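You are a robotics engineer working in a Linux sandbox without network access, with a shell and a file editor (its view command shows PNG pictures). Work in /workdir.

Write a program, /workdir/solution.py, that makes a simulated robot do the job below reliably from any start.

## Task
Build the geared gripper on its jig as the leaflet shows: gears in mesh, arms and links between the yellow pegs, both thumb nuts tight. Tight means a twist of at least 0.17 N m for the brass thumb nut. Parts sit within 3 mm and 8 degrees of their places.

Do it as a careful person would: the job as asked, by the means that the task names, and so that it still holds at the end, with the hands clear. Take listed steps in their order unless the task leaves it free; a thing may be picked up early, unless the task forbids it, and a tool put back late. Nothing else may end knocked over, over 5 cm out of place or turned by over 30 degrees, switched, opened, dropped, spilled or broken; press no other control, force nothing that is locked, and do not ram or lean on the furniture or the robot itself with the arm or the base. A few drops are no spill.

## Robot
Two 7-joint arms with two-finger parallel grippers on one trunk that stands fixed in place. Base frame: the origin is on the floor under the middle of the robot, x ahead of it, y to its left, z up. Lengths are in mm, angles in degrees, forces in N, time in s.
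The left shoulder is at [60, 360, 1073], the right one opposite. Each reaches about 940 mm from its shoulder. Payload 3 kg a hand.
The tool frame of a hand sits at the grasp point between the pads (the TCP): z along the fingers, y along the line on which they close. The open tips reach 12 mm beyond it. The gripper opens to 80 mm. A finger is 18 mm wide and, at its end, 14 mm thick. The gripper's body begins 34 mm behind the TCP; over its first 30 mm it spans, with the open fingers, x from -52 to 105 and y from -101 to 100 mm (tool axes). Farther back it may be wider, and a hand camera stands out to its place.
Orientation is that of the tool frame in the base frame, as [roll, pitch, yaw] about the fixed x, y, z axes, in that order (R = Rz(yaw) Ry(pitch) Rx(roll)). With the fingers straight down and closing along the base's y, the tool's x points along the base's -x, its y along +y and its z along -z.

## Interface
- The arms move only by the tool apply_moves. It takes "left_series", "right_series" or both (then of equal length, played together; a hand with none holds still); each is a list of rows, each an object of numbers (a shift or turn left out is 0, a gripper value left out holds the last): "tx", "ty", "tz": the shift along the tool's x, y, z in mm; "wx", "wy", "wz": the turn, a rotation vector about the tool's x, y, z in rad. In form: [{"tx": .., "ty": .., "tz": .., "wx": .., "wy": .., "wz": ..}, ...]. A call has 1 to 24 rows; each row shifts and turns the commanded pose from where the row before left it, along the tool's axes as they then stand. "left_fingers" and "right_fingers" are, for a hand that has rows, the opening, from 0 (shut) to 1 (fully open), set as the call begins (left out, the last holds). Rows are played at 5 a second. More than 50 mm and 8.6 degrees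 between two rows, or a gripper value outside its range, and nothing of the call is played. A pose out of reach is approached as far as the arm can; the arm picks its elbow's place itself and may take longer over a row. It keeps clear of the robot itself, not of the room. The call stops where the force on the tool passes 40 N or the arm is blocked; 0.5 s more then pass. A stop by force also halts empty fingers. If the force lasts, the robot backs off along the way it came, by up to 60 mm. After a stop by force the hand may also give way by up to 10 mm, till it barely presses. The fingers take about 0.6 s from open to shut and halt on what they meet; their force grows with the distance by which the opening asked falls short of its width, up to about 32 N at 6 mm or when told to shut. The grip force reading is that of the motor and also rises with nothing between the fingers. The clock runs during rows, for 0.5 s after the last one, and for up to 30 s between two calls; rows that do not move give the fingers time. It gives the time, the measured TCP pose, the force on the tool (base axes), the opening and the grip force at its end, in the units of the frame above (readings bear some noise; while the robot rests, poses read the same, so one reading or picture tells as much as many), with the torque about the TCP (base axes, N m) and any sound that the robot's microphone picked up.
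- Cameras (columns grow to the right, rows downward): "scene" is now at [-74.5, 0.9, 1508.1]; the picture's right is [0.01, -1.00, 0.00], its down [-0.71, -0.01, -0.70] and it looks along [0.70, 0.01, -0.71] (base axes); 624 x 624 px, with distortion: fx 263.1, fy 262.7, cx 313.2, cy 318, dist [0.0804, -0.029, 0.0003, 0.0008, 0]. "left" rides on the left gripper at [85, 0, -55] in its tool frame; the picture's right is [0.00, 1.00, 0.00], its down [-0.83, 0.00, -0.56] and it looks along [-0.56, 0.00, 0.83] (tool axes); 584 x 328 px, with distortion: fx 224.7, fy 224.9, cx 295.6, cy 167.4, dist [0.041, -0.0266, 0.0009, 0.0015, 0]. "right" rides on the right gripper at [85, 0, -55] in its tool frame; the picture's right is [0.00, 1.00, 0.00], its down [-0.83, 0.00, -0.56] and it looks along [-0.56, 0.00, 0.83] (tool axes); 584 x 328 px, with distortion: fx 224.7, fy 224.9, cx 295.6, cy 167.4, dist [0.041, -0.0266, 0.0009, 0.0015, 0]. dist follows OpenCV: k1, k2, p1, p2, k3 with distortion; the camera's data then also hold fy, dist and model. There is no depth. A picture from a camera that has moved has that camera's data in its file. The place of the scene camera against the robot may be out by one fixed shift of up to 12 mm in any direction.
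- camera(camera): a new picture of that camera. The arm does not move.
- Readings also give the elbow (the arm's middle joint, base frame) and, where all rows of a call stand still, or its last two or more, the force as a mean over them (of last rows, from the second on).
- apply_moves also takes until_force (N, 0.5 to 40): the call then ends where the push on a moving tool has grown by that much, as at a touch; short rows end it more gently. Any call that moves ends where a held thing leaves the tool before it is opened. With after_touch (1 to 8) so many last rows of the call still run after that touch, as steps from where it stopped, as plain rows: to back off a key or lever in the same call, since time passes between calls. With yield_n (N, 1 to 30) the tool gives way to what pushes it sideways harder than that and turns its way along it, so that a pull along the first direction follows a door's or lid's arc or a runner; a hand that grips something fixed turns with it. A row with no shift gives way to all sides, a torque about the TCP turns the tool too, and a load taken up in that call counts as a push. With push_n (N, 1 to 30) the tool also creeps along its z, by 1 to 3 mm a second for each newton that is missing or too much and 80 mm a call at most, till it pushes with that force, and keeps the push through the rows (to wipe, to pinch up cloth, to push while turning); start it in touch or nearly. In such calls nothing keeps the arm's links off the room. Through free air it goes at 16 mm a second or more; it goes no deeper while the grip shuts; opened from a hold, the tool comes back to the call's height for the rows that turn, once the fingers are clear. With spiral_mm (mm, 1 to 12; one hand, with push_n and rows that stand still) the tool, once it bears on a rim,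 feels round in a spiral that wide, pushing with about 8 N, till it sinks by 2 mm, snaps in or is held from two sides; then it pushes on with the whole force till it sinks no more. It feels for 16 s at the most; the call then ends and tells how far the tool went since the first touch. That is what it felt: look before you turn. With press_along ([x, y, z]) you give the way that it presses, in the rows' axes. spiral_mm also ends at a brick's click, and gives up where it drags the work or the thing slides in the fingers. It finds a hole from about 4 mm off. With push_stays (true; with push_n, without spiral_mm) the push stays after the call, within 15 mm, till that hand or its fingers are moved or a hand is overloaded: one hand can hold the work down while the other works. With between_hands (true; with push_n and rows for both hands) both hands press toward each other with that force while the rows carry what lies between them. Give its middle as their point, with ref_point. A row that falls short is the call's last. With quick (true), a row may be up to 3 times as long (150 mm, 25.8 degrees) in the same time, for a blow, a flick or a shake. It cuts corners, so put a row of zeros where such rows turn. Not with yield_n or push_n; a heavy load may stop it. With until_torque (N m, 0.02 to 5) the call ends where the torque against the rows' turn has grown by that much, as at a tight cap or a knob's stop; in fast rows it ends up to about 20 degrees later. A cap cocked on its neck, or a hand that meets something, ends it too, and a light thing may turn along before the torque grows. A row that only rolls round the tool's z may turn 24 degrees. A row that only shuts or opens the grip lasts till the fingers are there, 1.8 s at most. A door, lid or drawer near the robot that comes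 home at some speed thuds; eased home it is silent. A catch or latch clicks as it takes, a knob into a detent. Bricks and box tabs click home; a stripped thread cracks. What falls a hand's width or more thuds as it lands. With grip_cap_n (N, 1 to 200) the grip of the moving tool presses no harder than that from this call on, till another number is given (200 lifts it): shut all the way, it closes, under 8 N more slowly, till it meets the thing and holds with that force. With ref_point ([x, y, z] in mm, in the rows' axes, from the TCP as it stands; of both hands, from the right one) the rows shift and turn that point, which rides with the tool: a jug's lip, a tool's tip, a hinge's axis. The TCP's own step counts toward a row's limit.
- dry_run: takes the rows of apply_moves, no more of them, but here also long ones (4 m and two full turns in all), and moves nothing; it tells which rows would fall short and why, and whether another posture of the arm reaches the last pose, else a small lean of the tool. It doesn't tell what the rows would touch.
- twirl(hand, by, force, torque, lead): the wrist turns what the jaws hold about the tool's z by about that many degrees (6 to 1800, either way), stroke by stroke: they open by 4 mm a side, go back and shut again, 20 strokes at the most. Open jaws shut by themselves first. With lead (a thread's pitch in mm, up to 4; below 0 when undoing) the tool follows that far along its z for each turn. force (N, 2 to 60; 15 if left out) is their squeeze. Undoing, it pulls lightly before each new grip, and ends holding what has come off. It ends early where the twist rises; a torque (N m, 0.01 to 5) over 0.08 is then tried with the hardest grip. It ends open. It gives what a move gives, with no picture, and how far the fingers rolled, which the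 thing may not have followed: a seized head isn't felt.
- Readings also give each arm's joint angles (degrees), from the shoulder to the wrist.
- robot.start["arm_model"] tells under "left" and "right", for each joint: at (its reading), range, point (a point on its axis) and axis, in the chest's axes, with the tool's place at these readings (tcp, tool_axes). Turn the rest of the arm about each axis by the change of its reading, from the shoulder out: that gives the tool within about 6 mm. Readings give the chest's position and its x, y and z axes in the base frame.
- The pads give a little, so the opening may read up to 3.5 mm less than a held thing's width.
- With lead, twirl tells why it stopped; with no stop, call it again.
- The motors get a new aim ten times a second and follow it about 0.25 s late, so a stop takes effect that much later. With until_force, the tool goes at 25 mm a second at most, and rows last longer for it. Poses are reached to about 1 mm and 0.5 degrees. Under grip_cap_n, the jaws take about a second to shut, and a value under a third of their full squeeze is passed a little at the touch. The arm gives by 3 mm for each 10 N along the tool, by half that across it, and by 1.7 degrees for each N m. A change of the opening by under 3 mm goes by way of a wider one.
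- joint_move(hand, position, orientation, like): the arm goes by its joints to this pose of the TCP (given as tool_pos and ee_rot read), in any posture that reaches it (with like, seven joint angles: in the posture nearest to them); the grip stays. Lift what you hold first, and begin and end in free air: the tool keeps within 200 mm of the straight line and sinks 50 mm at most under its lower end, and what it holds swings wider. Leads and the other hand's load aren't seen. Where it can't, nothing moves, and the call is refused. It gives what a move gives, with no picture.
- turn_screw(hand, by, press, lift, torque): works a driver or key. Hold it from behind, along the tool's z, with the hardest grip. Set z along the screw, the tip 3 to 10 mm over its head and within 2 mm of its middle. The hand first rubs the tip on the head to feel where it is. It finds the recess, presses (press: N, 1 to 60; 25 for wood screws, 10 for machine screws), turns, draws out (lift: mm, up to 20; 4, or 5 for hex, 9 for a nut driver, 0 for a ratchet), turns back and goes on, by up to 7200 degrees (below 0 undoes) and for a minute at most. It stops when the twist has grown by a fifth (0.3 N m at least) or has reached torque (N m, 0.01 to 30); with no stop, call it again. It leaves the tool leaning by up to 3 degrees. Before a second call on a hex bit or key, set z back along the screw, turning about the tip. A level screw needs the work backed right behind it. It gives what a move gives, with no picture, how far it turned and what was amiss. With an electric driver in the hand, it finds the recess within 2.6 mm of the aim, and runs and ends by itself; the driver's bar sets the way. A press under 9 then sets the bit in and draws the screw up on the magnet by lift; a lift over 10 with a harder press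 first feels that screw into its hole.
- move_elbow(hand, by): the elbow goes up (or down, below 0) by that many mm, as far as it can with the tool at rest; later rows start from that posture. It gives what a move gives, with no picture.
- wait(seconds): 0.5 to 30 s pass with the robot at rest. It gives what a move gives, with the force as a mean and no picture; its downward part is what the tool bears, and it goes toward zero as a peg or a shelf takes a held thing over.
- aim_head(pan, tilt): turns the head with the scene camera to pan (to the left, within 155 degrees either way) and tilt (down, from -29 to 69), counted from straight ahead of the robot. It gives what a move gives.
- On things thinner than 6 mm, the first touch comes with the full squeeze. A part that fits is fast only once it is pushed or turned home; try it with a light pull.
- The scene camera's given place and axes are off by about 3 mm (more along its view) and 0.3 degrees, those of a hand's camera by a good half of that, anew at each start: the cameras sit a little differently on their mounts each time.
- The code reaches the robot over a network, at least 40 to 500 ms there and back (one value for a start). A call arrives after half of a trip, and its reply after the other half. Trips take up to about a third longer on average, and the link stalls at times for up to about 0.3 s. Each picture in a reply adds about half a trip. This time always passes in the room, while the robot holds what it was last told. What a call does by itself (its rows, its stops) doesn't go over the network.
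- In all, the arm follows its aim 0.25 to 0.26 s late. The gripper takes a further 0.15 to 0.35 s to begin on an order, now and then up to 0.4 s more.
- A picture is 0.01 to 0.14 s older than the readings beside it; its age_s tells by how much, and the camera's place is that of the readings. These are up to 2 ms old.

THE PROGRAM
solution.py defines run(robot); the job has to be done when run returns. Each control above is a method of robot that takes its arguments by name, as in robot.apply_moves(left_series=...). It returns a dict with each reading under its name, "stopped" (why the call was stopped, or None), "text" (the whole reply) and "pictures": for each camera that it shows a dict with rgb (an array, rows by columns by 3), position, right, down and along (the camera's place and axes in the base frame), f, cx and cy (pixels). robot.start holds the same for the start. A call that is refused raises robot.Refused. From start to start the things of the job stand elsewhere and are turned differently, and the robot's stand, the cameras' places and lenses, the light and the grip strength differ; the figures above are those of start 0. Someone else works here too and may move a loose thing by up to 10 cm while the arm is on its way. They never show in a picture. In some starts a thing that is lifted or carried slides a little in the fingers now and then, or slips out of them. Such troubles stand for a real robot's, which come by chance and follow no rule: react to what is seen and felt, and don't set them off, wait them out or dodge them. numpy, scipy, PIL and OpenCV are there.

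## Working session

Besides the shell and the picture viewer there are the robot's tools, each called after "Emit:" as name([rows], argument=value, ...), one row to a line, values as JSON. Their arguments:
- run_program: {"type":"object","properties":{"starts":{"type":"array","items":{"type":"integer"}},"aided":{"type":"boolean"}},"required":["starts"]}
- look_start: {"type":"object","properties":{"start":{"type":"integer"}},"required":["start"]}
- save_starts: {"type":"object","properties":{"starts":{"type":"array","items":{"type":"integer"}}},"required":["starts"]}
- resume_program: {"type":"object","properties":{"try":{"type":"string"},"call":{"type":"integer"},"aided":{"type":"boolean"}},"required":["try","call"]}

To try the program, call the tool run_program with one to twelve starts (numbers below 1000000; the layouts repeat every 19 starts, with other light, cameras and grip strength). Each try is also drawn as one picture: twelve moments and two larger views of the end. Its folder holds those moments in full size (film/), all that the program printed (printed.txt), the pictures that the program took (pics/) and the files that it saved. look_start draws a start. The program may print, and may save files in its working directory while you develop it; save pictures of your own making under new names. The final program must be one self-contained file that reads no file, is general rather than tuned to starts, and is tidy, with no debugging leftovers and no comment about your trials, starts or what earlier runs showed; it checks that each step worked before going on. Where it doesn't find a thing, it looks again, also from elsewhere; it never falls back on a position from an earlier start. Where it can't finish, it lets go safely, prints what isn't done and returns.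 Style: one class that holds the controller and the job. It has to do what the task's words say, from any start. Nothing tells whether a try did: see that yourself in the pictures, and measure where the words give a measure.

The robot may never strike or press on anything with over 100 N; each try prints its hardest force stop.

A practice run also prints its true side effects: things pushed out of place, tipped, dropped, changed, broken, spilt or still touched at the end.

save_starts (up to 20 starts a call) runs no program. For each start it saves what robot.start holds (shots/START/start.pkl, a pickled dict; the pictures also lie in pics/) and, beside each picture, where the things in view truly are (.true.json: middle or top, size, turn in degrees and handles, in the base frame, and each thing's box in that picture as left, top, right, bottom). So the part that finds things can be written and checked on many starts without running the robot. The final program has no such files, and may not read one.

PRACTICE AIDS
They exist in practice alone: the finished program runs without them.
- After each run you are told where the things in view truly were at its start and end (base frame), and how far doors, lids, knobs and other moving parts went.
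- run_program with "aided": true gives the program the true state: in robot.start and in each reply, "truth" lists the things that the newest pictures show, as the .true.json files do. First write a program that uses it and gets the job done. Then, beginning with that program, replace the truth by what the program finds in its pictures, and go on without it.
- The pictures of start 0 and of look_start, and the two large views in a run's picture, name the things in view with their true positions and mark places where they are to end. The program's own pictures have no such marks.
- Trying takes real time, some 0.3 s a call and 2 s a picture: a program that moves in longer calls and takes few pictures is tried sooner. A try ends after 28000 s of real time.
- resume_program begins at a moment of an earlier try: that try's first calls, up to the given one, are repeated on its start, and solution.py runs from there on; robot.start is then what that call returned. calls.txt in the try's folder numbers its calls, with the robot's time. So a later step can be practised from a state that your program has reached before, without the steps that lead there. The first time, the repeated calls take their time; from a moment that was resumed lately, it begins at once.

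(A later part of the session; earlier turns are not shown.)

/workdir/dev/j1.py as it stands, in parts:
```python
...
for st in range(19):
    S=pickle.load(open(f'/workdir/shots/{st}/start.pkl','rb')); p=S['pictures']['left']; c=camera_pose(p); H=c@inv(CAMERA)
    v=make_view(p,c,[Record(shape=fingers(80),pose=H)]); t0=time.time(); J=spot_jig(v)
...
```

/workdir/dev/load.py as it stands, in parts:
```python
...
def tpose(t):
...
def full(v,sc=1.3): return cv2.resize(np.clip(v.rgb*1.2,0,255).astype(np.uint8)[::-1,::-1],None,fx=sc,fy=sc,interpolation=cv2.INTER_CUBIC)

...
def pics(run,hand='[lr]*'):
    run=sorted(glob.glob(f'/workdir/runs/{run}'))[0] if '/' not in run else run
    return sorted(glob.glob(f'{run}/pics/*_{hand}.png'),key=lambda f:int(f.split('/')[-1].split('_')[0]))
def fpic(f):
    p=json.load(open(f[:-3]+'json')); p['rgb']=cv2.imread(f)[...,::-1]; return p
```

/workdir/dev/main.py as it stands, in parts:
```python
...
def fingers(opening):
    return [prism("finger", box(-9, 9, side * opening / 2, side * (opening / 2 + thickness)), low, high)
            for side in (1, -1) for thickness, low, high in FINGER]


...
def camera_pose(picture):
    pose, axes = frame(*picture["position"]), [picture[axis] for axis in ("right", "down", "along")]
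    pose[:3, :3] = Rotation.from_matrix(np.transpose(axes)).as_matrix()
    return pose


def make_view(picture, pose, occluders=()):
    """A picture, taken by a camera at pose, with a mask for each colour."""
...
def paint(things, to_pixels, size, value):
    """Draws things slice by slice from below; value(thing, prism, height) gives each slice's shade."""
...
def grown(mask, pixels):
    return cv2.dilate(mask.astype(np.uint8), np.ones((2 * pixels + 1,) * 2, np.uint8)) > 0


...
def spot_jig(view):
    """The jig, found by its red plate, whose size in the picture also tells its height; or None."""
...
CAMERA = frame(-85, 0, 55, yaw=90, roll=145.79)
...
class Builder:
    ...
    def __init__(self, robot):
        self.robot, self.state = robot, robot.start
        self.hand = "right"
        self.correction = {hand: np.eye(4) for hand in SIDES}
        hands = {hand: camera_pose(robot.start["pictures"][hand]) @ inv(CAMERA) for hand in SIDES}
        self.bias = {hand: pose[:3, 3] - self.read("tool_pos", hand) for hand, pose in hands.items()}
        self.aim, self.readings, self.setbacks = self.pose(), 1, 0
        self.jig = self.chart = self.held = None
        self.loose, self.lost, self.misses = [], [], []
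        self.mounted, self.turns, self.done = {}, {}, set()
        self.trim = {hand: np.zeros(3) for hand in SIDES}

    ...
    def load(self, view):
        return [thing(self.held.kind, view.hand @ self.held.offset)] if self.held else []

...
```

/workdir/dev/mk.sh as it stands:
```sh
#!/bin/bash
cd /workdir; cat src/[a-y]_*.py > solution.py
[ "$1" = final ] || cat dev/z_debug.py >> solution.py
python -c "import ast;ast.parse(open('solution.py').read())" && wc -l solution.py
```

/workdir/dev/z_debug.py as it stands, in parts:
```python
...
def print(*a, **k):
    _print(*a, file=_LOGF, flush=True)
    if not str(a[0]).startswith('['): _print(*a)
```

```bash
cd /workdir; cat dev/sc.sh; for f in dev/sc[1-6].py; do echo "== $f"; head -c 700 $f; done; grep -E "turn [0-9]|TORQUE|release|tight" runs/030_start49/log.txt | sed -n '/turn 5/,/front nut/p' | head -50 | cut -c1-150
```

```text
#!/bin/bash
# sc.sh scenario.py : solution.py runs scenario(builder) instead of the job
/workdir/dev/mk.sh; cat /workdir/dev/$1 >> /workdir/solution.py; echo "def _run(spy): scenario(Builder(spy))" >> /workdir/solution.py
== dev/sc1.py
def scenario(b):
    b.use('left'); b.use('right'); b.park(); b.hand='left'; b.aim=b.pose(); b.get_ready('left')
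    def nut(): return min([p for p in b.loose if p.kind=='nut'],key=lambda p:middle(p)[0])
    for k,(aside,roll) in enumerate(((0,0),(4,5),(6,5),(6,0),(8,5),(8,0))):
        x,y,_=nut().pose[:3,3]; yaw=0; side=1 if k%2 else -1
        def top(x,y): return frame(x,y,b.chart.table+14,yaw)@frame(0,side*aside,0,roll=-side*roll)@frame(0,side*47,TIP)
        b.travel(raised(top(x,y),55),opening=OPEN); b.scan(anew=nut()); x,y,_=nut().pose[:3,3]; T=top(x,y)
        _log('try',aside,roll,(x,y),_truth(b,'nut'))
        b.go(raised(T,55)); b.settle(raised(T,4),4); b.lower(raised(T,-3),0.5,3== dev/sc2.py
def _drop(b,name,rng):
    """carries the held part toward its seat and lets it fall on the way"""
    held=b.held; start=b.pose()
    goal=frame(*b.seat(name)[:3,3],0)@frame(yaw=heading(b.seat(name)))@inv(held.offset)
    goal=frame(*goal[:2,3],b.chart.table+70,heading(start)); top=raised(start,b.chart.table+70-start[2,3])
    if not b.is_clear(b.relief(),[top,goal],1): top,goal=raised(top,25),raised(goal,25)
    if not b.is_clear(b.relief(),[top,goal],1): goal=frame(-50)@goal
    b.go(top); poses=way(b.hand,top,goal,25); k=int(rng.integers(max(0,len(poses)-5),len(poses)))
    if k: b.follow(poses[:k+1])
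    b.held=None
    more=poses[k:k+3]
    b.follow(more if len(more)>1 else more*2,open== dev/sc3.py
def _drop(b,name,rng):
    """carries the held part toward its seat and lets it fall on the way"""
    held=b.held; start=b.pose()
    goal=frame(*b.seat(name)[:3,3],0)@frame(yaw=heading(b.seat(name)))@inv(held.offset)
    goal=frame(*goal[:2,3],b.chart.table+70,heading(start)); top=raised(start,b.chart.table+70-start[2,3])
    if not b.is_clear(b.relief(),[top,goal],1): top,goal=raised(top,25),raised(goal,25)
    if not b.is_clear(b.relief(),[top,goal],1): goal=frame(-50)@goal
    b.go(top); poses=way(b.hand,top,goal,25); k=int(rng.integers(max(0,len(poses)-5),len(poses)))
    if k: b.follow(poses[:k+1])
    b.held=None
    more=poses[k:k+3]
    b.follow(more if len(more)>1 else more*2,open== dev/sc4.py
def _drop(b,name,rng):
    """carries the held part toward its seat and lets it fall on the way"""
    held=b.held; start=b.pose()
    goal=frame(*b.seat(name)[:3,3],0)@frame(yaw=heading(b.seat(name)))@inv(held.offset)
    goal=frame(*goal[:2,3],b.chart.table+70,heading(start)); top=raised(start,b.chart.table+70-start[2,3])
    if not b.is_clear(b.relief(),[top,goal],1): top,goal=raised(top,25),raised(goal,25)
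    if not b.is_clear(b.relief(),[top,goal],1): goal=frame(-50)@goal
    b.go(top); poses=way(b.hand,top,goal,25); k=int(rng.integers(max(0,len(poses)-5),len(poses)))
    if k: b.follow(poses[:k+1])
    b.held=None
    more=poses[k:k+3]
    b.follow(more if len(more)>1 else more*2,open== dev/sc5.py
def scenario(b):
    b.use('left'); b.get_ready('left'); b.survey('nut')
    def yaw(tag):
        b.look(); t=[t for t in b.truth if t['name']=='brass thumb nut']; t=min(t,key=lambda t:norm(np.array(t['centre'][:2])-b.pose()[:2,3]))
        _log('X',tag,'nut yaw',t['yaw'],'z',t['centre'][2],'hand %.1f'%heading(b.pose()),'grip',b.read('gripper_force'),'w',b.read('gripper_width'),'jig',_truth(b,'jig'))
    def spin(name):
        take=b.pick(name); b.mount(name)
        for k in range(14):
            if k: b.regrip(name)
            strokes,hub=b.strokes(name),b.aim[:2,3]; end=swing(b.hand,strokes[-1].pose)
            snug=not b.turn(name,hub,swing(b.hand,b.aim)-end-20,until_torque=0.1)
   == dev/sc6.py
def _fall(b,rng):
    """lets the held part fall near the jig"""
    held=b.held; J=middle(b.jig)
    for _ in range(30):
        goal=frame(J[0]+rng.uniform(-100,30),J[1]+rng.uniform(-90,90),b.chart.table+rng.uniform(65,85))
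        goal=goal@frame(yaw=bearing(b.hand,goal)+rng.uniform(-40,40))@frame(pitch=rng.choice([0,0,-30,30]))
        if in_reach(b.hand,goal) and b.is_clear(b.relief(),[goal,goal],3): break
    b.travel(goal); b.held=None
    poses=way(b.hand,goal,frame(*polar(40,rng.uniform(120,240)))@goal,20)
    b.follow(poses,opening=held.width+7)
    b.lost.append(thing(held.kind,b.pose()@held.offset))
def scenario(b):
    rng=np.random.default_rng(int(abs(b.read('tool_pos')).sum()*[ 838.9 #488] turn 5.06 z 793.1 F [-0.3 -0.6 -2.1] T [-0.01 -0.03 -0.03]
[ 838.9 #488] release [702.37, -10.83, 793.05, 165.0, -0.2, -0.0] F [-0.3 -0.6 -2.1] w 24.0
[ 859.8 #496] turn 5.78 z 793.6 F [0.5 0.  0. ] T [-0.02  0.01 -0.02]
[ 859.8 #496] release [702.77, -10.73, 793.55, 165.1, 0.0, -0.2] F [0.5 0.  0. ] w 24.2
[ 868.4 #503]    reply TORQUE [] [703.6, -10.5, 795.7] F [-0.2, -0.1, 0.4] T [-0.03, -0.04, -0.05]
[ 873.0 #503] turn 6.04 z 795.0 F [-0.2 -0.1  0.4] T [-0.03 -0.04 -0.05]
[ 873.9 #504] turn 6.05 z 795.0 F [-0.1 -0.1  0.7] T [-0.02 -0.03  0.16]
[ 874.7 #505] turn 6.06 z 795.0 F [-0.2  0.  -0.6] T [-0.02  0.03  0.21]
[ 875.5 #506] turn 6.07 z 795.1 F [ 0.7 -0.2  0.2] T [ 0.   -0.01  0.11]
[ 876.4 #507] turn 6.07 z 795.0 F [ 0.  -2.   0.5] T [ 0.08 -0.02  0.15]
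[ 877.2 #508] turn 6.08 z 795.0 F [ 3.1 -0.9  0.2] T [-0.01  0.01  0.24]
[ 878.0 #509] turn 6.09 z 794.9 F [ 3.4 -1.9  0.2] T [-0.05 -0.02  0.18]
[ 878.8 #510] turn 6.10 z 794.9 F [0.4 0.  0.5] T [ 0.04 -0.05  0.09]
[ 879.7 #511] turn 6.11 z 794.9 F [-0.3 -0.1 -0.3] T [-0.01  0.02  0.14]
[ 880.5 #512] turn 6.12 z 794.9 F [2.7 0.9 2.2] T [-0.04  0.04  0.08]
[ 881.3 #513] turn 6.13 z 795.1 F [3.2 3.1 2.5] T [ 0.   -0.02  0.07]
[ 882.2 #514] turn 6.14 z 795.0 F [1.1 1.7 3. ] T [0.03 0.01 0.07]
[ 883.0 #515] turn 6.15 z 794.9 F [-0.8  3.6  3.6] T [ 0.   -0.02  0.06]
[ 883.8 #516] turn 6.16 z 794.9 F [1.5 0.2 2.6] T [-0.01  0.05  0.14]
[ 884.6 #517] turn 6.17 z 794.9 F [-0.1 -1.2  0.2] T [ 0.01 -0.06  0.14]
[ 885.5 #518] turn 6.18 z 794.8 F [-2.8  0.9  2. ] T [-0.04 -0.05  0.15]
[ 886.3 #519] turn 6.19 z 794.8 F [-1.7  0.3  3.2] T [-0.01 -0.07  0.1 ]
[ 887.1 #520] turn 6.20 z 794.7 F [-4.1  0.5  4.5] T [ 0.03 -0.07  0.11]
[ 888.0 #521] turn 6.21 z 794.7 F [0.1 0.5 0.8] T [ 0.01 -0.08  0.11]
[ 888.8 #522] turn 6.22 z 794.7 F [-1.5  0.8  0.6] T [ 0.02 -0.02  0.04]
[ 889.6 #523] turn 6.23 z 794.8 F [-3.1 -1.9 -0.7] T [-0.04 -0.07  0.04]
[ 890.5 #524] turn 6.24 z 795.0 F [-3.9  0.7  1.6] T [-0.01 -0.02  0.04]
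[ 891.3 #525] turn 6.25 z 795.0 F [-4.3  0.5  0.9] T [-0.04 -0.01  0.14]
[ 891.3 #525] release [701.67, -11.23, 794.95, -103.8, 0.2, 0.1] F [-4.3  0.5  0.9] w 23.6
front nut: tight with 0.24 N m after 6.2 turns
[1042.6 #596] turn 5.06 z 797.4 F [-2.8  1.7  2.9] T [ 0.02 -0.02 -0.01]
[1042.6 #596] release [647.47, 4.37, 797.35, 163.6, -0.1, -0.4] F [-2.8  1.7  2.9] w 24.2
[1061.0 #604] turn 5.78 z 796.4 F [-4.7  1.8  0.5] T [ 0.04  0.03 -0.04]
[1061.0 #604] release [648.27, 4.07, 796.35, 163.8, -0.4, -0.2] F [-4.7  1.8  0.5] w 24.0
[1069.0 #611]    reply TORQUE [] [649.1, 4.4, 796.6] F [-0.6, -0.5, 0.1] T [0.0, 0.0, -0.06]
[1073.1 #611] turn 6.03 z 795.9 F [-0.6 -0.5  0.1] T [ 0.    0.   -0.06]
[1073.9 #612] turn 6.04 z 795.9 F [-0.3 -0.4 -0.5] T [-0.02  0.05  0.13]
[1074.8 #613] turn 6.05 z 795.9 F [ 2.4 -1.1  1.1] T [0.03 0.01 0.17]
[1075.6 #614] turn 6.06 z 795.9 F [ 1.3  0.1 -0.2] T [-0.03  0.03  0.18]
[1076.4 #615] turn 6.07 z 795.9 F [-0.1  0.3  2.2] T [0.02 0.04 0.24]
[1077.2 #616] turn 6.08 z 795.9 F [ 0.3 -0.7  2.7] T [ 0.03 -0.06  0.16]
[1078.1 #617] turn 6.09 z 795.7 F [ 0.  -0.8  3. ] T [ 0.03 -0.01  0.13]
[1078.9 #618] turn 6.10 z 795.8 F [0.2 0.  0.8] T [0.   0.01 0.04]
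[1079.7 #619] turn 6.11 z 795.8 F [-3.4 -1.9  1.5] T [-0.04  0.    0.09]
[1080.5 #620] turn 6.12 z 795.8 F [-0.3  0.  -0.5] T [0.04 0.01 0.13]
[1081.4 #621] turn 6.13 z 795.8 F [-1.6 -2.2 -0.5] T [ 0.03 -0.04  0.01]
[1083.0 #622] turn 6.14 z 795.8 F [-3.4 -0.5 -0.5] T [-0.02 -0.02  0.06]
[1083.8 #623] turn 6.15 z 796.0 F [-1.7 -0.1 -2.9] T [0.06 0.01 0.16]
[1084.7 #624] turn 6.16 z 796.0 F [-4.2  1.7 -1.1] T [ 0.01 -0.01  0.16]
[1085.5 #625] turn 6.17 z 796.2 F [-0.4 -1.5 -3. ] T [-0.01 -0.03  0.09]
```

```bash
cd /workdir; cat dev/sc5.py; for r in 027_start24 027_start28; do echo == $r; grep -E "\] X|reply" runs/$r/log.txt | cut -c1-260 | tail -40; done
```

```text
def scenario(b):
    b.use('left'); b.get_ready('left'); b.survey('nut')
    def yaw(tag):
        b.look(); t=[t for t in b.truth if t['name']=='brass thumb nut']; t=min(t,key=lambda t:norm(np.array(t['centre'][:2])-b.pose()[:2,3]))
        _log('X',tag,'nut yaw',t['yaw'],'z',t['centre'][2],'hand %.1f'%heading(b.pose()),'grip',b.read('gripper_force'),'w',b.read('gripper_width'),'jig',_truth(b,'jig'))
    def spin(name):
        take=b.pick(name); b.mount(name)
        for k in range(14):
            if k: b.regrip(name)
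            strokes,hub=b.strokes(name),b.aim[:2,3]; end=swing(b.hand,strokes[-1].pose)
            snug=not b.turn(name,hub,swing(b.hand,b.aim)-end-20,until_torque=0.1)
            yaw('stroke'); b.release(strokes[0].opening)
            if snug: return strokes[0].opening
    name='front nut'; op=spin(name)
    b.regrip(name); hub=b.aim[:2,3]; yaw('regripped')
    for k in range(12):
        b.turn(name,hub,3.5); T=[b.read('wrist_torque')[2]]
        for j in range(3): b.play([{}]); T.append(b.read('wrist_torque')[2])
        b.play([{}]*4); T.append(b.read('wrist_torque')[2])
        yaw('step '+str(np.array(T)))
    print(b.state['text'][:1500])
    b.release(op); b.regrip(name); hub=b.aim[:2,3]; yaw('regripped')
    for lim in (0.15,0.2,0.2,0.25,0.25,0.3):
        e=b.turn(name,hub,35,until_torque=lim); yaw(f'until {lim} stopped {not e} T {b.read("wrist_torque")[2]}')
    b.release(op); b.regrip(name); yaw('regripped')
    b.state=b.robot.twirl(hand=b.hand,by=90,force=60,torque=0.25,lead=1); _log('X',b.state['text'][:600]); b.aim=b.pose(); yaw('twirl')
    b.play([{}],opening=40); b.go(raised(b.pose(),60))
== 027_start24
[ 100.0 #55] X stroke nut yaw -94.0 z 787.0 hand 163.2 grip 38.1 w 23.6 jig [([667.0, -10.0, 762.0], -90.0, 0)]
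[ 120.7 #64] X stroke nut yaw 6.0 z 786.0 hand 163.1 grip 38.1 w 24.0 jig [([666.0, -10.0, 762.0], -90.0, 0)]
[ 141.1 #73] X stroke nut yaw 106.0 z 786.0 hand 163.2 grip 38.0 w 24.1 jig [([667.0, -10.0, 762.0], -90.0, 0)]
[ 161.6 #82] X stroke nut yaw -153.0 z 785.0 hand 163.1 grip 38.0 w 23.4 jig [([667.0, -10.0, 762.0], -90.0, 0)]
[ 184.5 #91] X stroke nut yaw -54.0 z 784.0 hand 162.8 grip 38.1 w 23.7 jig [([667.0, -10.0, 762.0], -90.0, 0)]
[ 206.5 #100] X stroke nut yaw 47.0 z 784.0 hand 162.9 grip 38.1 w 24.0 jig [([667.0, -10.0, 762.0], -90.0, 0)]
[ 227.2 #109] X stroke nut yaw 147.0 z 783.0 hand 162.8 grip 38.1 w 23.5 jig [([667.0, -10.0, 762.0], -90.0, 0)]
[ 246.9 #118] X stroke nut yaw -114.0 z 782.0 hand 162.7 grip 37.8 w 23.6 jig [([667.0, -10.0, 762.0], -90.0, 0)]
[ 257.0 #125]    reply TORQUE [] [652.1, -9.7, 794.6] F [-0.6, 0.7, 0.4] T [-0.09, -0.03, -0.06]
[ 260.2 #126] X stroke nut yaw -177.0 z 782.0 hand 0.2 grip 38.5 w 24.1 jig [([667.0, -10.0, 762.0], -90.0, 0)]
[ 268.2 #133] X regripped nut yaw -177.0 z 782.0 hand 63.1 grip 38.3 w 24.0 jig [([667.0, -10.0, 762.0], -90.0, 0)]
[ 274.2 #139] X step [ 0.17  0.05 -0.01 -0.01  0.01] nut yaw 180.0 z 782.0 hand 59.4 grip 37.8 w 24.0 jig [([667.0, -10.0, 762.0], -90.0, 0)]
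[ 280.1 #145] X step [ 0.1   0.04 -0.01 -0.02  0.  ] nut yaw 177.0 z 782.0 hand 55.9 grip 38.2 w 24.0 jig [([667.0, -10.0, 762.0], -90.0, 0)]
[ 286.2 #151] X step [ 0.21  0.13  0.09  0.03 -0.03] nut yaw 174.0 z 782.0 hand 52.5 grip 38.0 w 24.0 jig [([667.0, -10.0, 762.0], -90.0, 0)]
[ 292.3 #157] X step [0.18 0.15 0.18 0.13 0.11] nut yaw 172.0 z 782.0 hand 49.1 grip 38.1 w 23.7 jig [([667.0, -10.0, 762.0], -90.0, 0)]
[ 298.3 #163] X step [0.1  0.08 0.09 0.1  0.09] nut yaw 172.0 z 782.0 hand 45.8 grip 38.2 w 23.6 jig [([667.0, -10.0, 762.0], -90.0, 0)]
[ 304.3 #169] X step [ 0.07  0.06  0.01  0.   -0.04] nut yaw 172.0 z 782.0 hand 41.9 grip 38.0 w 23.5 jig [([667.0, -10.0, 762.0], -90.0, 0)]
[ 310.3 #175] X step [0.12 0.09 0.08 0.08 0.05] nut yaw 172.0 z 782.0 hand 38.6 grip 38.1 w 23.5 jig [([667.0, -10.0, 762.0], -90.0, 0)]
[ 316.2 #181] X step [0.19 0.16 0.17 0.14 0.17] nut yaw 170.0 z 782.0 hand 35.1 grip 38.0 w 23.3 jig [([667.0, -10.0, 762.0], -90.0, 0)]
[ 322.3 #187] X step [0.23 0.14 0.2  0.24 0.15] nut yaw 167.0 z 782.0 hand 31.8 grip 37.7 w 23.3 jig [([667.0, -10.0, 762.0], -90.0, 0)]
[ 328.2 #193] X step [0.27 0.24 0.28 0.27 0.21] nut yaw 164.0 z 782.0 hand 28.4 grip 37.7 w 23.3 jig [([667.0, -10.0, 762.0], -90.0, 0)]
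[ 334.3 #199] X step [0.37 0.37 0.29 0.32 0.23] nut yaw 164.0 z 782.0 hand 24.7 grip 38.1 w 23.6 jig [([667.0, -10.0, 762.0], -90.0, 0)]
[ 340.2 #205] X step [0.34 0.31 0.28 0.35 0.22] nut yaw 164.0 z 782.0 hand 21.4 grip 38.2 w 23.3 jig [([667.0, -10.0, 762.0], -90.0, 0)]
[ 347.7 #212] X regripped nut yaw 164.0 z 782.0 hand 62.9 grip 38.4 w 23.6 jig [([667.0, -10.0, 762.0], -90.0, 0)]
[ 347.7 #213]    reply TORQUE [] [652.6, -10.3, 795.1] F [-0.3, 1.0, 0.1] T [-0.01, 0.0, -0.08]
[ 349.3 #214] X until 0.15 stopped True T -0.08 nut yaw 166.0 z 782.0 hand 60.3 grip 38.6 w 23.2 jig [([667.0, -10.0, 762.0], -90.0, 0)]
[ 349.3 #215]    reply TORQUE [] [652.7, -10.2, 795.1] F [0.6, 1.1, 0.3] T [-0.02, 0.01, -0.11]
[ 350.8 #216] X until 0.2 stopped True T -0.11 nut yaw 165.0 z 782.0 hand 58.6 grip 38.0 w 23.2 jig [([667.0, -10.0, 762.0], -90.0, 0)]
[ 350.8 #217]    reply TORQUE [] [652.9, -9.8, 795.1] F [0.0, -0.8, 0.2] T [0.0, 0.01, 0.03]
[ 352.4 #218] X until 0.2 stopped True T 0.03 nut yaw 164.0 z 782.0 hand 57.0 grip 37.4 w 23.3 jig [([667.0, -10.0, 762.0], -90.0, 0)]
[ 352.4 #219]    reply TORQUE [] [652.9, -9.8, 795.1] F [0.2, 0.1, 0.4] T [0.02, 0.01, 0.02]
[ 353.9 #220] X until 0.25 stopped True T 0.02 nut yaw 164.0 z 782.0 hand 56.7 grip 37.5 w 23.3 jig [([667.0, -10.0, 762.0], -90.0, 0)]
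[ 353.9 #221]    reply TORQUE [] [652.9, -9.8, 795.1] F [0.1, 0.7, 0.5] T [0.0, 0.02, 0.02]
[ 355.5 #222] X until 0.25 stopped True T 0.02 nut yaw 164.0 z 782.0 hand 56.2 grip 37.8 w 23.3 jig [([667.0, -10.0, 762.0], -90.0, 0)]
[ 355.5 #223]    reply TORQUE [] [652.9, -9.9, 795.1] F [-0.3, -0.1, 0.2] T [0.0, 0.02, 0.01]
[ 356.9 #224] X until 0.3 stopped True T 0.01 nut yaw 164.0 z 782.0 hand 55.3 grip 37.6 w 23.3 jig [([667.0, -10.0, 762.0], -90.0, 0)]
[ 363.9 #231] X regripped nut yaw 164.0 z 782.0 hand 63.0 grip 38.7 w 23.6 jig [([667.0, -10.0, 762.0], -90.0, 0)]
[ 363.9 #232]    reply the twist at the wrist rose to the torque asked for ['fingers rolled: 2.0', 'strokes: 2'] [652.9, -9.7, 795.8] F [0.3, -0.1, -0.7] T [-0.01, -0.01, 0.01]
[ 377.0 #232] X time_s: 377.0
[ 377.0 #233] X twirl nut yaw 165.0 z 782.0 hand 57.3 grip 0.1 w 37.1 jig [([667.0, -10.0, 762.0], -90.0, 0)]
== 027_start28
[   2.3 #2]    reply None ['right hand out of reach, approached as far as the arm can: row 1'] [419.5, -469.9, 1000.6] F [0.1, 0.0, -0.4] T [0.0, 0.01, 0.0]
[  11.7 #9]    reply TOUCH [] [613.3, 90.1, 769.9] F [0.2, 0.4, -1.5] T [-0.02, 0.03, -0.04]
[  84.1 #51]    reply TOUCH [] [653.1, 40.3, 799.8] F [-0.7, -0.7, -0.4] T [0.0, 0.0, 0.02]
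[  98.5 #55] X stroke nut yaw -88.0 z 787.0 hand 166.5 grip 20.8 w 23.5 jig [([667.0, 40.0, 762.0], -90.0, 0)]
[ 118.4 #64] X stroke nut yaw 11.0 z 786.0 hand 166.0 grip 21.1 w 24.3 jig [([667.0, 40.0, 762.0], -90.0, 0)]
[ 137.7 #73] X stroke nut yaw 111.0 z 786.0 hand 166.2 grip 21.6 w 24.3 jig [([667.0, 40.0, 762.0], -90.0, 0)]
[ 158.6 #82] X stroke nut yaw -149.0 z 785.0 hand 166.2 grip 21.0 w 23.7 jig [([667.0, 40.0, 762.0], -90.0, 0)]
[ 180.4 #91] X stroke nut yaw -50.0 z 784.0 hand 166.4 grip 21.2 w 24.5 jig [([667.0, 40.0, 762.0], -90.0, 0)]
[ 201.9 #100] X stroke nut yaw 60.0 z 784.0 hand 165.9 grip 21.3 w 23.8 jig [([667.0, 40.0, 762.0], -90.0, 0)]
[ 222.9 #109] X stroke nut yaw 158.0 z 783.0 hand 166.6 grip 21.2 w 24.0 jig [([667.0, 40.0, 762.0], -90.0, 0)]
[ 244.7 #118] X stroke nut yaw -102.0 z 782.0 hand 166.5 grip 21.5 w 24.1 jig [([667.0, 40.0, 762.0], -90.0, 0)]
[ 254.4 #125]    reply TORQUE [] [653.0, 39.8, 794.1] F [0.7, 0.9, -0.7] T [-0.01, -0.01, -0.08]
[ 257.8 #126] X stroke nut yaw -169.0 z 782.0 hand -3.1 grip 21.0 w 24.1 jig [([667.0, 40.0, 762.0], -90.0, 0)]
[ 265.6 #133] X regripped nut yaw -169.0 z 782.0 hand 66.6 grip 20.8 w 24.3 jig [([667.0, 40.0, 762.0], -90.0, 0)]
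[ 271.4 #139] X step [ 0.06 -0.06 -0.03 -0.05 -0.04] nut yaw -169.0 z 782.0 hand 62.9 grip 21.2 w 23.9 jig [([667.0, 40.0, 762.0], -90.0, 0)]
[ 277.2 #145] X step [-0.02 -0.06 -0.07 -0.08 -0.11] nut yaw -169.0 z 782.0 hand 59.2 grip 21.1 w 23.8 jig [([667.0, 40.0, 762.0], -90.0, 0)]
[ 283.0 #151] X step [0.06 0.1  0.08 0.08 0.07] nut yaw -170.0 z 782.0 hand 56.1 grip 21.4 w 23.8 jig [([667.0, 40.0, 762.0], -90.0, 0)]
[ 288.8 #157] X step [0.1  0.13 0.1  0.1  0.07] nut yaw -172.0 z 782.0 hand 52.8 grip 21.2 w 23.8 jig [([667.0, 40.0, 762.0], -90.0, 0)]
[ 294.6 #163] X step [0.14 0.1  0.11 0.11 0.1 ] nut yaw -175.0 z 782.0 hand 49.2 grip 21.0 w 23.8 jig [([667.0, 40.0, 762.0], -90.0, 0)]
[ 300.3 #169] X step [0.11 0.1  0.12 0.08 0.09] nut yaw -178.0 z 782.0 hand 45.7 grip 21.8 w 23.8 jig [([667.0, 40.0, 762.0], -90.0, 0)]
[ 306.1 #175] X step [0.13 0.15 0.11 0.09 0.09] nut yaw 179.0 z 782.0 hand 42.4 grip 20.7 w 23.8 jig [([667.0, 40.0, 762.0], -90.0, 0)]
[ 312.0 #181] X step [0.22 0.15 0.16 0.17 0.13] nut yaw 177.0 z 782.0 hand 39.0 grip 20.8 w 23.8 jig [([667.0, 40.0, 762.0], -90.0, 0)]
[ 317.9 #187] X step [0.21 0.09 0.11 0.1  0.14] nut yaw 173.0 z 782.0 hand 35.4 grip 20.7 w 23.8 jig [([667.0, 40.0, 762.0], -90.0, 0)]
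[ 323.7 #193] X step [0.23 0.2  0.14 0.17 0.17] nut yaw 171.0 z 782.0 hand 31.9 grip 21.1 w 23.9 jig [([667.0, 40.0, 762.0], -90.0, 0)]
[ 329.5 #199] X step [0.11 0.18 0.18 0.14 0.14] nut yaw 171.0 z 782.0 hand 28.4 grip 21.3 w 24.1 jig [([667.0, 40.0, 762.0], -90.0, 0)]
[ 335.4 #205] X step [0.15 0.17 0.14 0.15 0.14] nut yaw 171.0 z 782.0 hand 24.8 grip 20.9 w 24.3 jig [([667.0, 40.0, 762.0], -90.0, 0)]
[ 342.4 #212] X regripped nut yaw 172.0 z 782.0 hand 66.5 grip 21.1 w 23.8 jig [([667.0, 40.0, 762.0], -90.0, 0)]
[ 342.4 #213]    reply TORQUE [] [652.6, 39.5, 794.1] F [0.3, 0.3, 1.0] T [0.05, -0.01, 0.05]
[ 343.9 #214] X until 0.15 stopped True T 0.05 nut yaw 171.0 z 782.0 hand 65.5 grip 21.3 w 23.8 jig [([667.0, 40.0, 762.0], -90.0, 0)]
[ 346.8 #216] X until 0.2 stopped False T 0.2 nut yaw 171.0 z 782.0 hand 30.5 grip 21.2 w 23.8 jig [([667.0, 40.0, 762.0], -90.0, 0)]
[ 349.1 #218] X until 0.2 stopped False T 0.14 nut yaw 171.0 z 782.0 hand -4.8 grip 21.2 w 24.5 jig [([667.0, 40.0, 762.0], -90.0, 0)]
[ 351.9 #220] X until 0.25 stopped False T 0.1 nut yaw 171.0 z 782.0 hand -39.6 grip 21.0 w 24.5 jig [([667.0, 40.0, 762.0], -90.0, 0)]
[ 354.7 #222] X until 0.25 stopped False T 0.05 nut yaw 172.0 z 782.0 hand -74.8 grip 21.1 w 24.2 jig [([667.0, 40.0, 762.0], -90.0, 0)]
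[ 357.4 #224] X until 0.3 stopped False T 0.0 nut yaw 172.0 z 782.0 hand -109.9 grip 21.1 w 24.1 jig [([667.0, 40.0, 762.0], -90.0, 0)]
[ 366.0 #231] X regripped nut yaw 172.0 z 782.0 hand 66.6 grip 21.5 w 23.8 jig [([667.0, 40.0, 762.0], -90.0, 0)]
[ 366.0 #232]    reply None ['fingers rolled: 90.0', 'strokes: 2'] [652.5, 40.2, 794.1] F [-0.6, 0.1, 0.3] T [-0.01, -0.01, 0.0]
[ 375.6 #232] X time_s: 375.6
[ 375.6 #233] X twirl nut yaw 172.0 z 782.0 hand -23.4 grip 0.1 w 38.0 jig [([667.0, 40.0, 762.0], -90.0, 0)]
```

Emit:
save_starts(starts=[1020,1021,1022,1023,1024,1025,1026,1027,1028,1029,1030,1031,1032,1033,1034,1035,1036,1037,1038,1039])

```text
shots/1020: start.pkl, pics/000_scene.true.json, pics/000_right.true.json, pics/000_left.true.json
shots/1021: start.pkl, pics/000_scene.true.json, pics/000_right.true.json, pics/000_left.true.json
shots/1022: start.pkl, pics/000_scene.true.json, pics/000_right.true.json, pics/000_left.true.json
shots/1023: start.pkl, pics/000_scene.true.json, pics/000_right.true.json, pics/000_left.true.json
shots/1024: start.pkl, pics/000_scene.true.json, pics/000_right.true.json, pics/000_left.true.json
shots/1025: start.pkl, pics/000_scene.true.json, pics/000_right.true.json, pics/000_left.true.json
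shots/1026: start.pkl, pics/000_scene.true.json, pics/000_right.true.json, pics/000_left.true.json
shots/1027: start.pkl, pics/000_scene.true.json, pics/000_right.true.json, pics/000_left.true.json
shots/1028: start.pkl, pics/000_scene.true.json, pics/000_right.true.json, pics/000_left.true.json
shots/1029: start.pkl, pics/000_scene.true.json, pics/000_right.true.json, pics/000_left.true.json
shots/1030: start.pkl, pics/000_scene.true.json, pics/000_right.true.json, pics/000_left.true.json
shots/1031: start.pkl, pics/000_scene.true.json, pics/000_right.true.json, pics/000_left.true.json
shots/1032: start.pkl, pics/000_scene.true.json, pics/000_right.true.json, pics/000_left.true.json
shots/1033: start.pkl, pics/000_scene.true.json, pics/000_right.true.json, pics/000_left.true.json
shots/1034: start.pkl, pics/000_scene.true.json, pics/000_right.true.json, pics/000_left.true.json
shots/1035: start.pkl, pics/000_scene.true.json, pics/000_right.true.json, pics/000_left.true.json
shots/1036: start.pkl, pics/000_scene.true.json, pics/000_right.true.json, pics/000_left.true.json
shots/1037: start.pkl, pics/000_scene.true.json, pics/000_right.true.json, pics/000_left.true.json
shots/1038: start.pkl, pics/000_scene.true.json, pics/000_right.true.json, pics/000_left.true.json
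shots/1039: start.pkl, pics/000_scene.true.json, pics/000_right.true.json, pics/000_left.true.json
```

Emit:
save_starts(starts=[1040,1041,1042,1043,1044,1045,1046,1047,1048,1049,1050,1051,1052,1053,1054,1055,1056,1057,1058,1059])

```text
shots/1040: start.pkl, pics/000_scene.true.json, pics/000_right.true.json, pics/000_left.true.json
shots/1041: start.pkl, pics/000_scene.true.json, pics/000_right.true.json, pics/000_left.true.json
shots/1042: start.pkl, pics/000_scene.true.json, pics/000_right.true.json, pics/000_left.true.json
shots/1043: start.pkl, pics/000_scene.true.json, pics/000_right.true.json, pics/000_left.true.json
shots/1044: start.pkl, pics/000_scene.true.json, pics/000_right.true.json, pics/000_left.true.json
shots/1045: start.pkl, pics/000_scene.true.json, pics/000_right.true.json, pics/000_left.true.json
shots/1046: start.pkl, pics/000_scene.true.json, pics/000_right.true.json, pics/000_left.true.json
shots/1047: start.pkl, pics/000_scene.true.json, pics/000_right.true.json, pics/000_left.true.json
shots/1048: start.pkl, pics/000_scene.true.json, pics/000_right.true.json, pics/000_left.true.json
shots/1049: start.pkl, pics/000_scene.true.json, pics/000_right.true.json, pics/000_left.true.json
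shots/1050: start.pkl, pics/000_scene.true.json, pics/000_right.true.json, pics/000_left.true.json
shots/1051: start.pkl, pics/000_scene.true.json, pics/000_right.true.json, pics/000_left.true.json
shots/1052: start.pkl, pics/000_scene.true.json, pics/000_right.true.json, pics/000_left.true.json
shots/1053: start.pkl, pics/000_scene.true.json, pics/000_right.true.json, pics/000_left.true.json
shots/1054: start.pkl, pics/000_scene.true.json, pics/000_right.true.json, pics/000_left.true.json
shots/1055: start.pkl, pics/000_scene.true.json, pics/000_right.true.json, pics/000_left.true.json
shots/1056: start.pkl, pics/000_scene.true.json, pics/000_right.true.json, pics/000_left.true.json
shots/1057: start.pkl, pics/000_scene.true.json, pics/000_right.true.json, pics/000_left.true.json
shots/1058: start.pkl, pics/000_scene.true.json, pics/000_right.true.json, pics/000_left.true.json
shots/1059: start.pkl, pics/000_scene.true.json, pics/000_right.true.json, pics/000_left.true.json
```

Emit:
save_starts(starts=[1060,1061,1062,1063,1064,1065,1066,1067,1068,1069,1070,1071,1072,1073,1074,1075,1076,1077,1078,1079])

```text
shots/1060: start.pkl, pics/000_scene.true.json, pics/000_right.true.json, pics/000_left.true.json
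shots/1061: start.pkl, pics/000_scene.true.json, pics/000_right.true.json, pics/000_left.true.json
shots/1062: start.pkl, pics/000_scene.true.json, pics/000_right.true.json, pics/000_left.true.json
shots/1063: start.pkl, pics/000_scene.true.json, pics/000_right.true.json, pics/000_left.true.json
shots/1064: start.pkl, pics/000_scene.true.json, pics/000_right.true.json, pics/000_left.true.json
shots/1065: start.pkl, pics/000_scene.true.json, pics/000_right.true.json, pics/000_left.true.json
shots/1066: start.pkl, pics/000_scene.true.json, pics/000_right.true.json, pics/000_left.true.json
shots/1067: start.pkl, pics/000_scene.true.json, pics/000_right.true.json, pics/000_left.true.json
shots/1068: start.pkl, pics/000_scene.true.json, pics/000_right.true.json, pics/000_left.true.json
shots/1069: start.pkl, pics/000_scene.true.json, pics/000_right.true.json, pics/000_left.true.json
shots/1070: start.pkl, pics/000_scene.true.json, pics/000_right.true.json, pics/000_left.true.json
shots/1071: start.pkl, pics/000_scene.true.json, pics/000_right.true.json, pics/000_left.true.json
shots/1072: start.pkl, pics/000_scene.true.json, pics/000_right.true.json, pics/000_left.true.json
shots/1073: start.pkl, pics/000_scene.true.json, pics/000_right.true.json, pics/000_left.true.json
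shots/1074: start.pkl, pics/000_scene.true.json, pics/000_right.true.json, pics/000_left.true.json
shots/1075: start.pkl, pics/000_scene.true.json, pics/000_right.true.json, pics/000_left.true.json
shots/1076: start.pkl, pics/000_scene.true.json, pics/000_right.true.json, pics/000_left.true.json
shots/1077: start.pkl, pics/000_scene.true.json, pics/000_right.true.json, pics/000_left.true.json
shots/1078: start.pkl, pics/000_scene.true.json, pics/000_right.true.json, pics/000_left.true.json
shots/1079: start.pkl, pics/000_scene.true.json, pics/000_right.true.json, pics/000_left.true.json
```

Emit:
save_starts(starts=[1080,1081,1082,1083,1084,1085,1086,1087,1088,1089,1090,1091,1092,1093,1094,1095,1096,1097,70,71])

```text
shots/1080: start.pkl, pics/000_scene.true.json, pics/000_right.true.json, pics/000_left.true.json
shots/1081: start.pkl, pics/000_scene.true.json, pics/000_right.true.json, pics/000_left.true.json
shots/1082: start.pkl, pics/000_scene.true.json, pics/000_right.true.json, pics/000_left.true.json
shots/1083: start.pkl, pics/000_scene.true.json, pics/000_right.true.json, pics/000_left.true.json
shots/1084: start.pkl, pics/000_scene.true.json, pics/000_right.true.json, pics/000_left.true.json
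shots/1085: start.pkl, pics/000_scene.true.json, pics/000_right.true.json, pics/000_left.true.json
shots/1086: start.pkl, pics/000_scene.true.json, pics/000_right.true.json, pics/000_left.true.json
shots/1087: start.pkl, pics/000_scene.true.json, pics/000_right.true.json, pics/000_left.true.json
shots/1088: start.pkl, pics/000_scene.true.json, pics/000_right.true.json, pics/000_left.true.json
shots/1089: start.pkl, pics/000_scene.true.json, pics/000_right.true.json, pics/000_left.true.json
shots/1090: start.pkl, pics/000_scene.true.json, pics/000_right.true.json, pics/000_left.true.json
shots/1091: start.pkl, pics/000_scene.true.json, pics/000_right.true.json, pics/000_left.true.json
shots/1092: start.pkl, pics/000_scene.true.json, pics/000_right.true.json, pics/000_left.true.json
shots/1093: start.pkl, pics/000_scene.true.json, pics/000_right.true.json, pics/000_left.true.json
shots/1094: start.pkl, pics/000_scene.true.json, pics/000_right.true.json, pics/000_left.true.json
shots/1095: start.pkl, pics/000_scene.true.json, pics/000_right.true.json, pics/000_left.true.json
shots/1096: start.pkl, pics/000_scene.true.json, pics/000_right.true.json, pics/000_left.true.json
shots/1097: start.pkl, pics/000_scene.true.json, pics/000_right.true.json, pics/000_left.true.json
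shots/70: start.pkl, pics/000_scene.true.json, pics/000_right.true.json, pics/000_left.true.json
shots/71: start.pkl, pics/000_scene.true.json, pics/000_right.true.json, pics/000_left.true.json
```

```bash
cd /workdir/dev; python -c "
import json;t=json.load(open('/workdir/shots/1000/pics/000_left.true.json'));print(str(t)[:500])"; cat > c3.py <<'E'
from load import *
import os
R=[]
for s in sorted(map(int,os.listdir('/workdir/shots'))):
    st=pickle.load(open(f'/workdir/shots/{s}/start.pkl','rb')); T={}
    for c in ('scene','left','right'):
        j=json.load(open(f'/workdir/shots/{s}/pics/000_{c}.true.json')); j=j['things'] if isinstance(j,dict) else j
        for t in j:
            it=tpose(t) if 'centre' in t else None
            if it: T[(t['name'],tuple(t['centre']))]=it
    T=list(T.values())
    for h in ('left','right'):
        p=st['pictures'][h]; c=camera_pose(p); H=c@inv(CAMERA); v=make_view(p,c,[Record(shape=fingers(80),pose=H)])
        raw=p['rgb'].astype(np.float32)
        L=np.log(cv2.GaussianBlur(raw,(0,0),.8)+1); hue=np.stack([L[...,0]-L[...,1],L[...,2]-L[...,1],L[...,1]],-1)
        names=['red','pink','green','grey','finger','brass','white']
        lab=paint(T+v.occluders,partial(project,v),raw.shape[:2],lambda it,so,z:(names+[so.colour]).index(so.colour)+1)
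        r=dict(s=s,h=h,jig=spot_jig(v) is not None)
        for k,n in enumerate(names,1):
            m=~grown(lab!=k,2 if n not in('brass','white') else 1)
            if n=='finger': m&=(raw.max(2)<235)&(raw.min(2)>30)
            r[n]=np.median(hue[m],0) if m.sum()>12 else np.full(3,np.nan)
        r['table']=np.median(hue[v.masks['table']],0); m=v.masks['neutral']&(raw.max(2)<235)&(raw.min(2)>30); r['neutral']=np.median(hue[m],0)
        R.append(r)
pickle.dump(R,open('/tmp/R.pkl','wb'))
A={n:np.array([r[n] for r in R]) for n in names+['table','neutral']}
for ref in (None,'table','neutral','finger','grey'):
    print('ref',ref)
    for n in A:
        d=A[n]-(A[ref] if ref else 0); print('  %-8s'%n,np.isfinite(d[:,0]).sum(),'r/g',np.nanpercentile(d[:,0],[0,2,50,98,100]),'b/g',np.nanpercentile(d[:,1],[0,2,50,98,100]))
print('no jig',[(r['s'],r['h']) for r in R if not r['jig']])
E
python c3.py
```

```text
{'time_s': 0.0, 'things': [{'name': 'gear arm', 'centre': [589.0, 130.0, 750.0], 'size': [74.0, 46.0, 20.0], 'yaw': -9.0, 'tilt': 0, 'foot_top_z': [740.0, 760.0], 'box': [235, 74, 264, 121]}, {'name': 'straight link', 'centre': [589.0, -125.0, 750.0], 'size': [58.0, 13.0, 20.0], 'yaw': 127.0, 'tilt': 0, 'foot_top_z': [740.0, 760.0], 'box': [78, 84, 104, 112]}, {'name': 'left jaw', 'centre': [662.0, -156.0, 751.0], 'size': [42.0, 91.0, 22.0], 'yaw': 174.0, 'tilt': 0, 'foot_top_z': [740.0, 762.0],
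ref None
  red      192 r/g [0.77 0.8  0.91 0.99 1.01] b/g [0.13 0.14 0.22 0.32 0.34]
  pink     238 r/g [0.2  0.34 0.49 0.57 0.59] b/g [-0.17  0.02  0.12  0.21  0.23]
  green    238 r/g [-0.39 -0.33 -0.24 -0.16 -0.15] b/g [-0.71 -0.68 -0.6  -0.49 -0.44]
  grey     192 r/g [-0.15 -0.12 -0.03  0.05  0.06] b/g [-0.06 -0.03  0.05  0.14  0.16]
  finger   238 r/g [-0.17 -0.1  -0.01  0.05  0.07] b/g [-0.08 -0.07 -0.    0.1   0.12]
  brass    232 r/g [-0.28  0.07  0.21  0.28  0.32] b/g [-1.08 -1.03 -0.87 -0.62 -0.04]
  white    236 r/g [-0.17 -0.11  0.01  0.07  0.09] b/g [-0.07 -0.06  0.01  0.11  0.17]
  table    238 r/g [-0.82 -0.78 -0.66 -0.57 -0.55] b/g [0.12 0.14 0.21 0.31 0.32]
  neutral  238 r/g [-0.15 -0.09  0.    0.07  0.08] b/g [-0.1  -0.08 -0.02  0.07  0.11]
ref table
  red      192 r/g [1.43 1.47 1.57 1.67 1.71] b/g [-0.04 -0.01  0.01  0.03  0.03]
  pink     238 r/g [0.87 0.97 1.15 1.23 1.26] b/g [-0.36 -0.14 -0.1  -0.08 -0.07]
  green    238 r/g [0.35 0.37 0.42 0.5  0.51] b/g [-0.85 -0.85 -0.81 -0.74 -0.72]
  grey     192 r/g [0.56 0.58 0.63 0.71 0.73] b/g [-0.2  -0.18 -0.17 -0.16 -0.14]
  finger   238 r/g [0.57 0.6  0.65 0.71 0.74] b/g [-0.26 -0.24 -0.21 -0.19 -0.16]
  brass    232 r/g [0.41 0.78 0.87 0.94 1.  ] b/g [-1.27 -1.22 -1.1  -0.87 -0.32]
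  white    236 r/g [0.49 0.6  0.67 0.73 0.75] b/g [-0.25 -0.22 -0.2  -0.16 -0.07]
  table    238 r/g [0. 0. 0. 0. 0.] b/g [0. 0. 0. 0. 0.]
  neutral  238 r/g [0.59 0.61 0.67 0.73 0.75] b/g [-0.28 -0.26 -0.23 -0.2  -0.2 ]
ref neutral
  red      192 r/g [0.8  0.83 0.9  0.96 0.97] b/g [0.18 0.21 0.24 0.28 0.31]
  pink     238 r/g [0.19 0.31 0.48 0.53 0.56] b/g [-0.11  0.07  0.13  0.17  0.19]
  green    238 r/g [-0.31 -0.28 -0.24 -0.2  -0.17] b/g [-0.63 -0.62 -0.58 -0.5  -0.47]
  grey     192 r/g [-0.07 -0.05 -0.03 -0.    0.03] b/g [0.01 0.03 0.06 0.09 0.11]
  finger   238 r/g [-0.08 -0.03 -0.02 -0.    0.01] b/g [-0.01  0.    0.02  0.04  0.06]
  brass    232 r/g [-0.27  0.11  0.21  0.25  0.26] b/g [-1.02 -0.98 -0.86 -0.64 -0.06]
  white    236 r/g [-0.23 -0.04  0.    0.02  0.06] b/g [-0.02  0.    0.03  0.07  0.17]
  table    238 r/g [-0.75 -0.73 -0.67 -0.61 -0.59] b/g [0.2  0.2  0.23 0.26 0.28]
  neutral  238 r/g [0. 0. 0. 0. 0.] b/g [0. 0. 0. 0. 0.]
ref finger
  red      192 r/g [0.82 0.85 0.92 0.99 1.02] b/g [0.17 0.18 0.22 0.26 0.27]
  pink     238 r/g [0.21 0.33 0.5  0.55 0.57] b/g [-0.13  0.04  0.12  0.14  0.19]
  green    238 r/g [-0.31 -0.26 -0.23 -0.18 -0.15] b/g [-0.68 -0.64 -0.6  -0.53 -0.49]
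  grey     192 r/g [-0.07 -0.04 -0.01  0.02  0.05] b/g [-0.02  0.01  0.05  0.07  0.09]
  finger   238 r/g [0. 0. 0. 0. 0.] b/g [0. 0. 0. 0. 0.]
  brass    232 r/g [-0.25  0.12  0.22  0.27  0.28] b/g [-1.04 -1.   -0.88 -0.65 -0.08]
  white    236 r/g [-0.2  -0.02  0.02  0.06  0.07] b/g [-0.03 -0.02  0.01  0.05  0.13]
  table    238 r/g [-0.74 -0.71 -0.65 -0.6  -0.57] b/g [0.16 0.19 0.21 0.24 0.26]
  neutral  238 r/g [-0.01  0.    0.02  0.03  0.08] b/g [-0.06 -0.04 -0.02 -0.    0.01]
ref grey
  red      192 r/g [0.82 0.87 0.93 0.98 0.99] b/g [0.14 0.16 0.18 0.2  0.2 ]
  pink     192 r/g [0.23 0.34 0.52 0.55 0.58] b/g [-0.19  0.01  0.07  0.08  0.09]
  green    192 r/g [-0.23 -0.23 -0.21 -0.18 -0.17] b/g [-0.69 -0.68 -0.65 -0.57 -0.55]
  grey     192 r/g [0. 0. 0. 0. 0.] b/g [0. 0. 0. 0. 0.]
  finger   192 r/g [-0.05 -0.02  0.01  0.04  0.07] b/g [-0.09 -0.07 -0.05 -0.01  0.02]
  brass    188 r/g [-0.23  0.14  0.23  0.29  0.3 ] b/g [-1.1  -1.06 -0.93 -0.7  -0.15]
  white    191 r/g [-0.18 -0.01  0.03  0.05  0.07] b/g [-0.07 -0.05 -0.03  0.    0.08]
  table    192 r/g [-0.73 -0.71 -0.63 -0.58 -0.56] b/g [0.14 0.16 0.17 0.18 0.2 ]
  neutral  192 r/g [-0.03  0.    0.03  0.05  0.07] b/g [-0.11 -0.09 -0.06 -0.03 -0.01]
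no jig []
```

```bash
cd /workdir/dev; cat > c4.py <<'E'
from load import *
for run in sorted(glob.glob('/workdir/runs/032*')):
    for h in ('left','right'):
        E=[]
        for f in pics(run,h):
            raw=fpic(f)['rgb'].astype(np.float32); L=np.log(cv2.GaussianBlur(raw,(0,0),.8)+1); t=L[...,::2]-L[...,1:2]
            m=(norm(t,axis=2)<.25)&(raw.max(2)<235)&(raw.min(2)>30); E.append([*np.median(t[m],0),m.mean()])
        E=np.array(E); d=E[:,:2]-E[0,:2]
        print(run[-2:],h,len(E),'start',E[0,:2],'dev r',np.percentile(d[:,0],[0,10,50,90,100]),'b',np.percentile(d[:,1],[0,10,50,90,100]),'min share %.2f'%E[:,2].min())
E
python c4.py
```

```text
63 left 54 start [ 0.06 -0.08] dev r [-0.04 -0.01  0.01  0.03  0.07] b [-0.09 -0.02 -0.    0.02  0.03] min share 0.14
63 right 33 start [ 0.09 -0.11] dev r [-0.08 -0.03 -0.    0.01  0.02] b [-0.02 -0.01  0.01  0.04  0.04] min share 0.12
64 left 54 start [ 0.03 -0.06] dev r [-0.05 -0.02 -0.01  0.    0.02] b [-0.01  0.    0.03  0.03  0.04] min share 0.06
64 right 32 start [ 0.06 -0.05] dev r [-0.04 -0.03 -0.01  0.    0.  ] b [-0.01 -0.    0.02  0.04  0.07] min share 0.17
65 left 59 start [ 0.04 -0.1 ] dev r [-0.02 -0.01 -0.    0.01  0.04] b [-0.03 -0.01  0.01  0.03  0.04] min share 0.07
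65 right 30 start [ 0.08 -0.11] dev r [-0.04 -0.03 -0.01  0.01  0.01] b [-0.03 -0.02  0.01  0.04  0.05] min share 0.15
66 left 47 start [ 0.07 -0.08] dev r [-0.05 -0.02 -0.01  0.    0.  ] b [-0.01 -0.    0.02  0.03  0.05] min share 0.08
66 right 47 start [ 0.04 -0.07] dev r [-0.05 -0.04 -0.02  0.    0.  ] b [-0.02 -0.01  0.02  0.04  0.05] min share 0.10
67 left 44 start [-0.03  0.  ] dev r [-0.05 -0.03 -0.02 -0.    0.  ] b [-0.    0.01  0.02  0.03  0.04] min share 0.08
67 right 35 start [ 0.05 -0.04] dev r [-0.04 -0.02 -0.01  0.    0.  ] b [-0.01 -0.    0.02  0.03  0.04] min share 0.10
68 left 56 start [-0.02 -0.04] dev r [-0.05 -0.03 -0.01  0.    0.01] b [-0.01  0.    0.02  0.03  0.04] min share 0.06
68 right 31 start [-0.01 -0.03] dev r [-0.06 -0.05 -0.03 -0.    0.02] b [-0.01 -0.    0.03  0.05  0.07] min share 0.13
69 left 53 start [ 0.02 -0.  ] dev r [-0.04 -0.03 -0.01 -0.    0.  ] b [-0.    0.01  0.02  0.04  0.05] min share 0.07
69 right 35 start [ 0.01 -0.  ] dev r [-0.04 -0.03 -0.01 -0.    0.  ] b [-0.01 -0.01  0.02  0.04  0.05] min share 0.12
70 left 47 start [ 0.04 -0.04] dev r [-0.11 -0.03 -0.01 -0.    0.  ] b [-0.01  0.    0.02  0.04  0.09] min share 0.09
70 right 41 start [ 0.05 -0.01] dev r [-0.08 -0.04 -0.02 -0.    0.  ] b [-0.03 -0.02  0.01  0.03  0.05] min share 0.13
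71 left 14 start [ 0.02 -0.05] dev r [-0.02 -0.02 -0.   -0.    0.  ] b [-0.   -0.    0.    0.01  0.01] min share 0.32
71 right 16 start [-0.1   0.01] dev r [-0.03 -0.03 -0.    0.    0.  ] b [-0.01 -0.01 -0.    0.03  0.03] min share 0.31
76 left 45 start [-0.04  0.05] dev r [-0.03 -0.01 -0.    0.    0.01] b [-0.    0.    0.01  0.02  0.03] min share 0.12
76 right 36 start [-0.02  0.07] dev r [-0.04 -0.02 -0.01  0.    0.01] b [-0.02 -0.    0.01  0.03  0.04] min share 0.15
```

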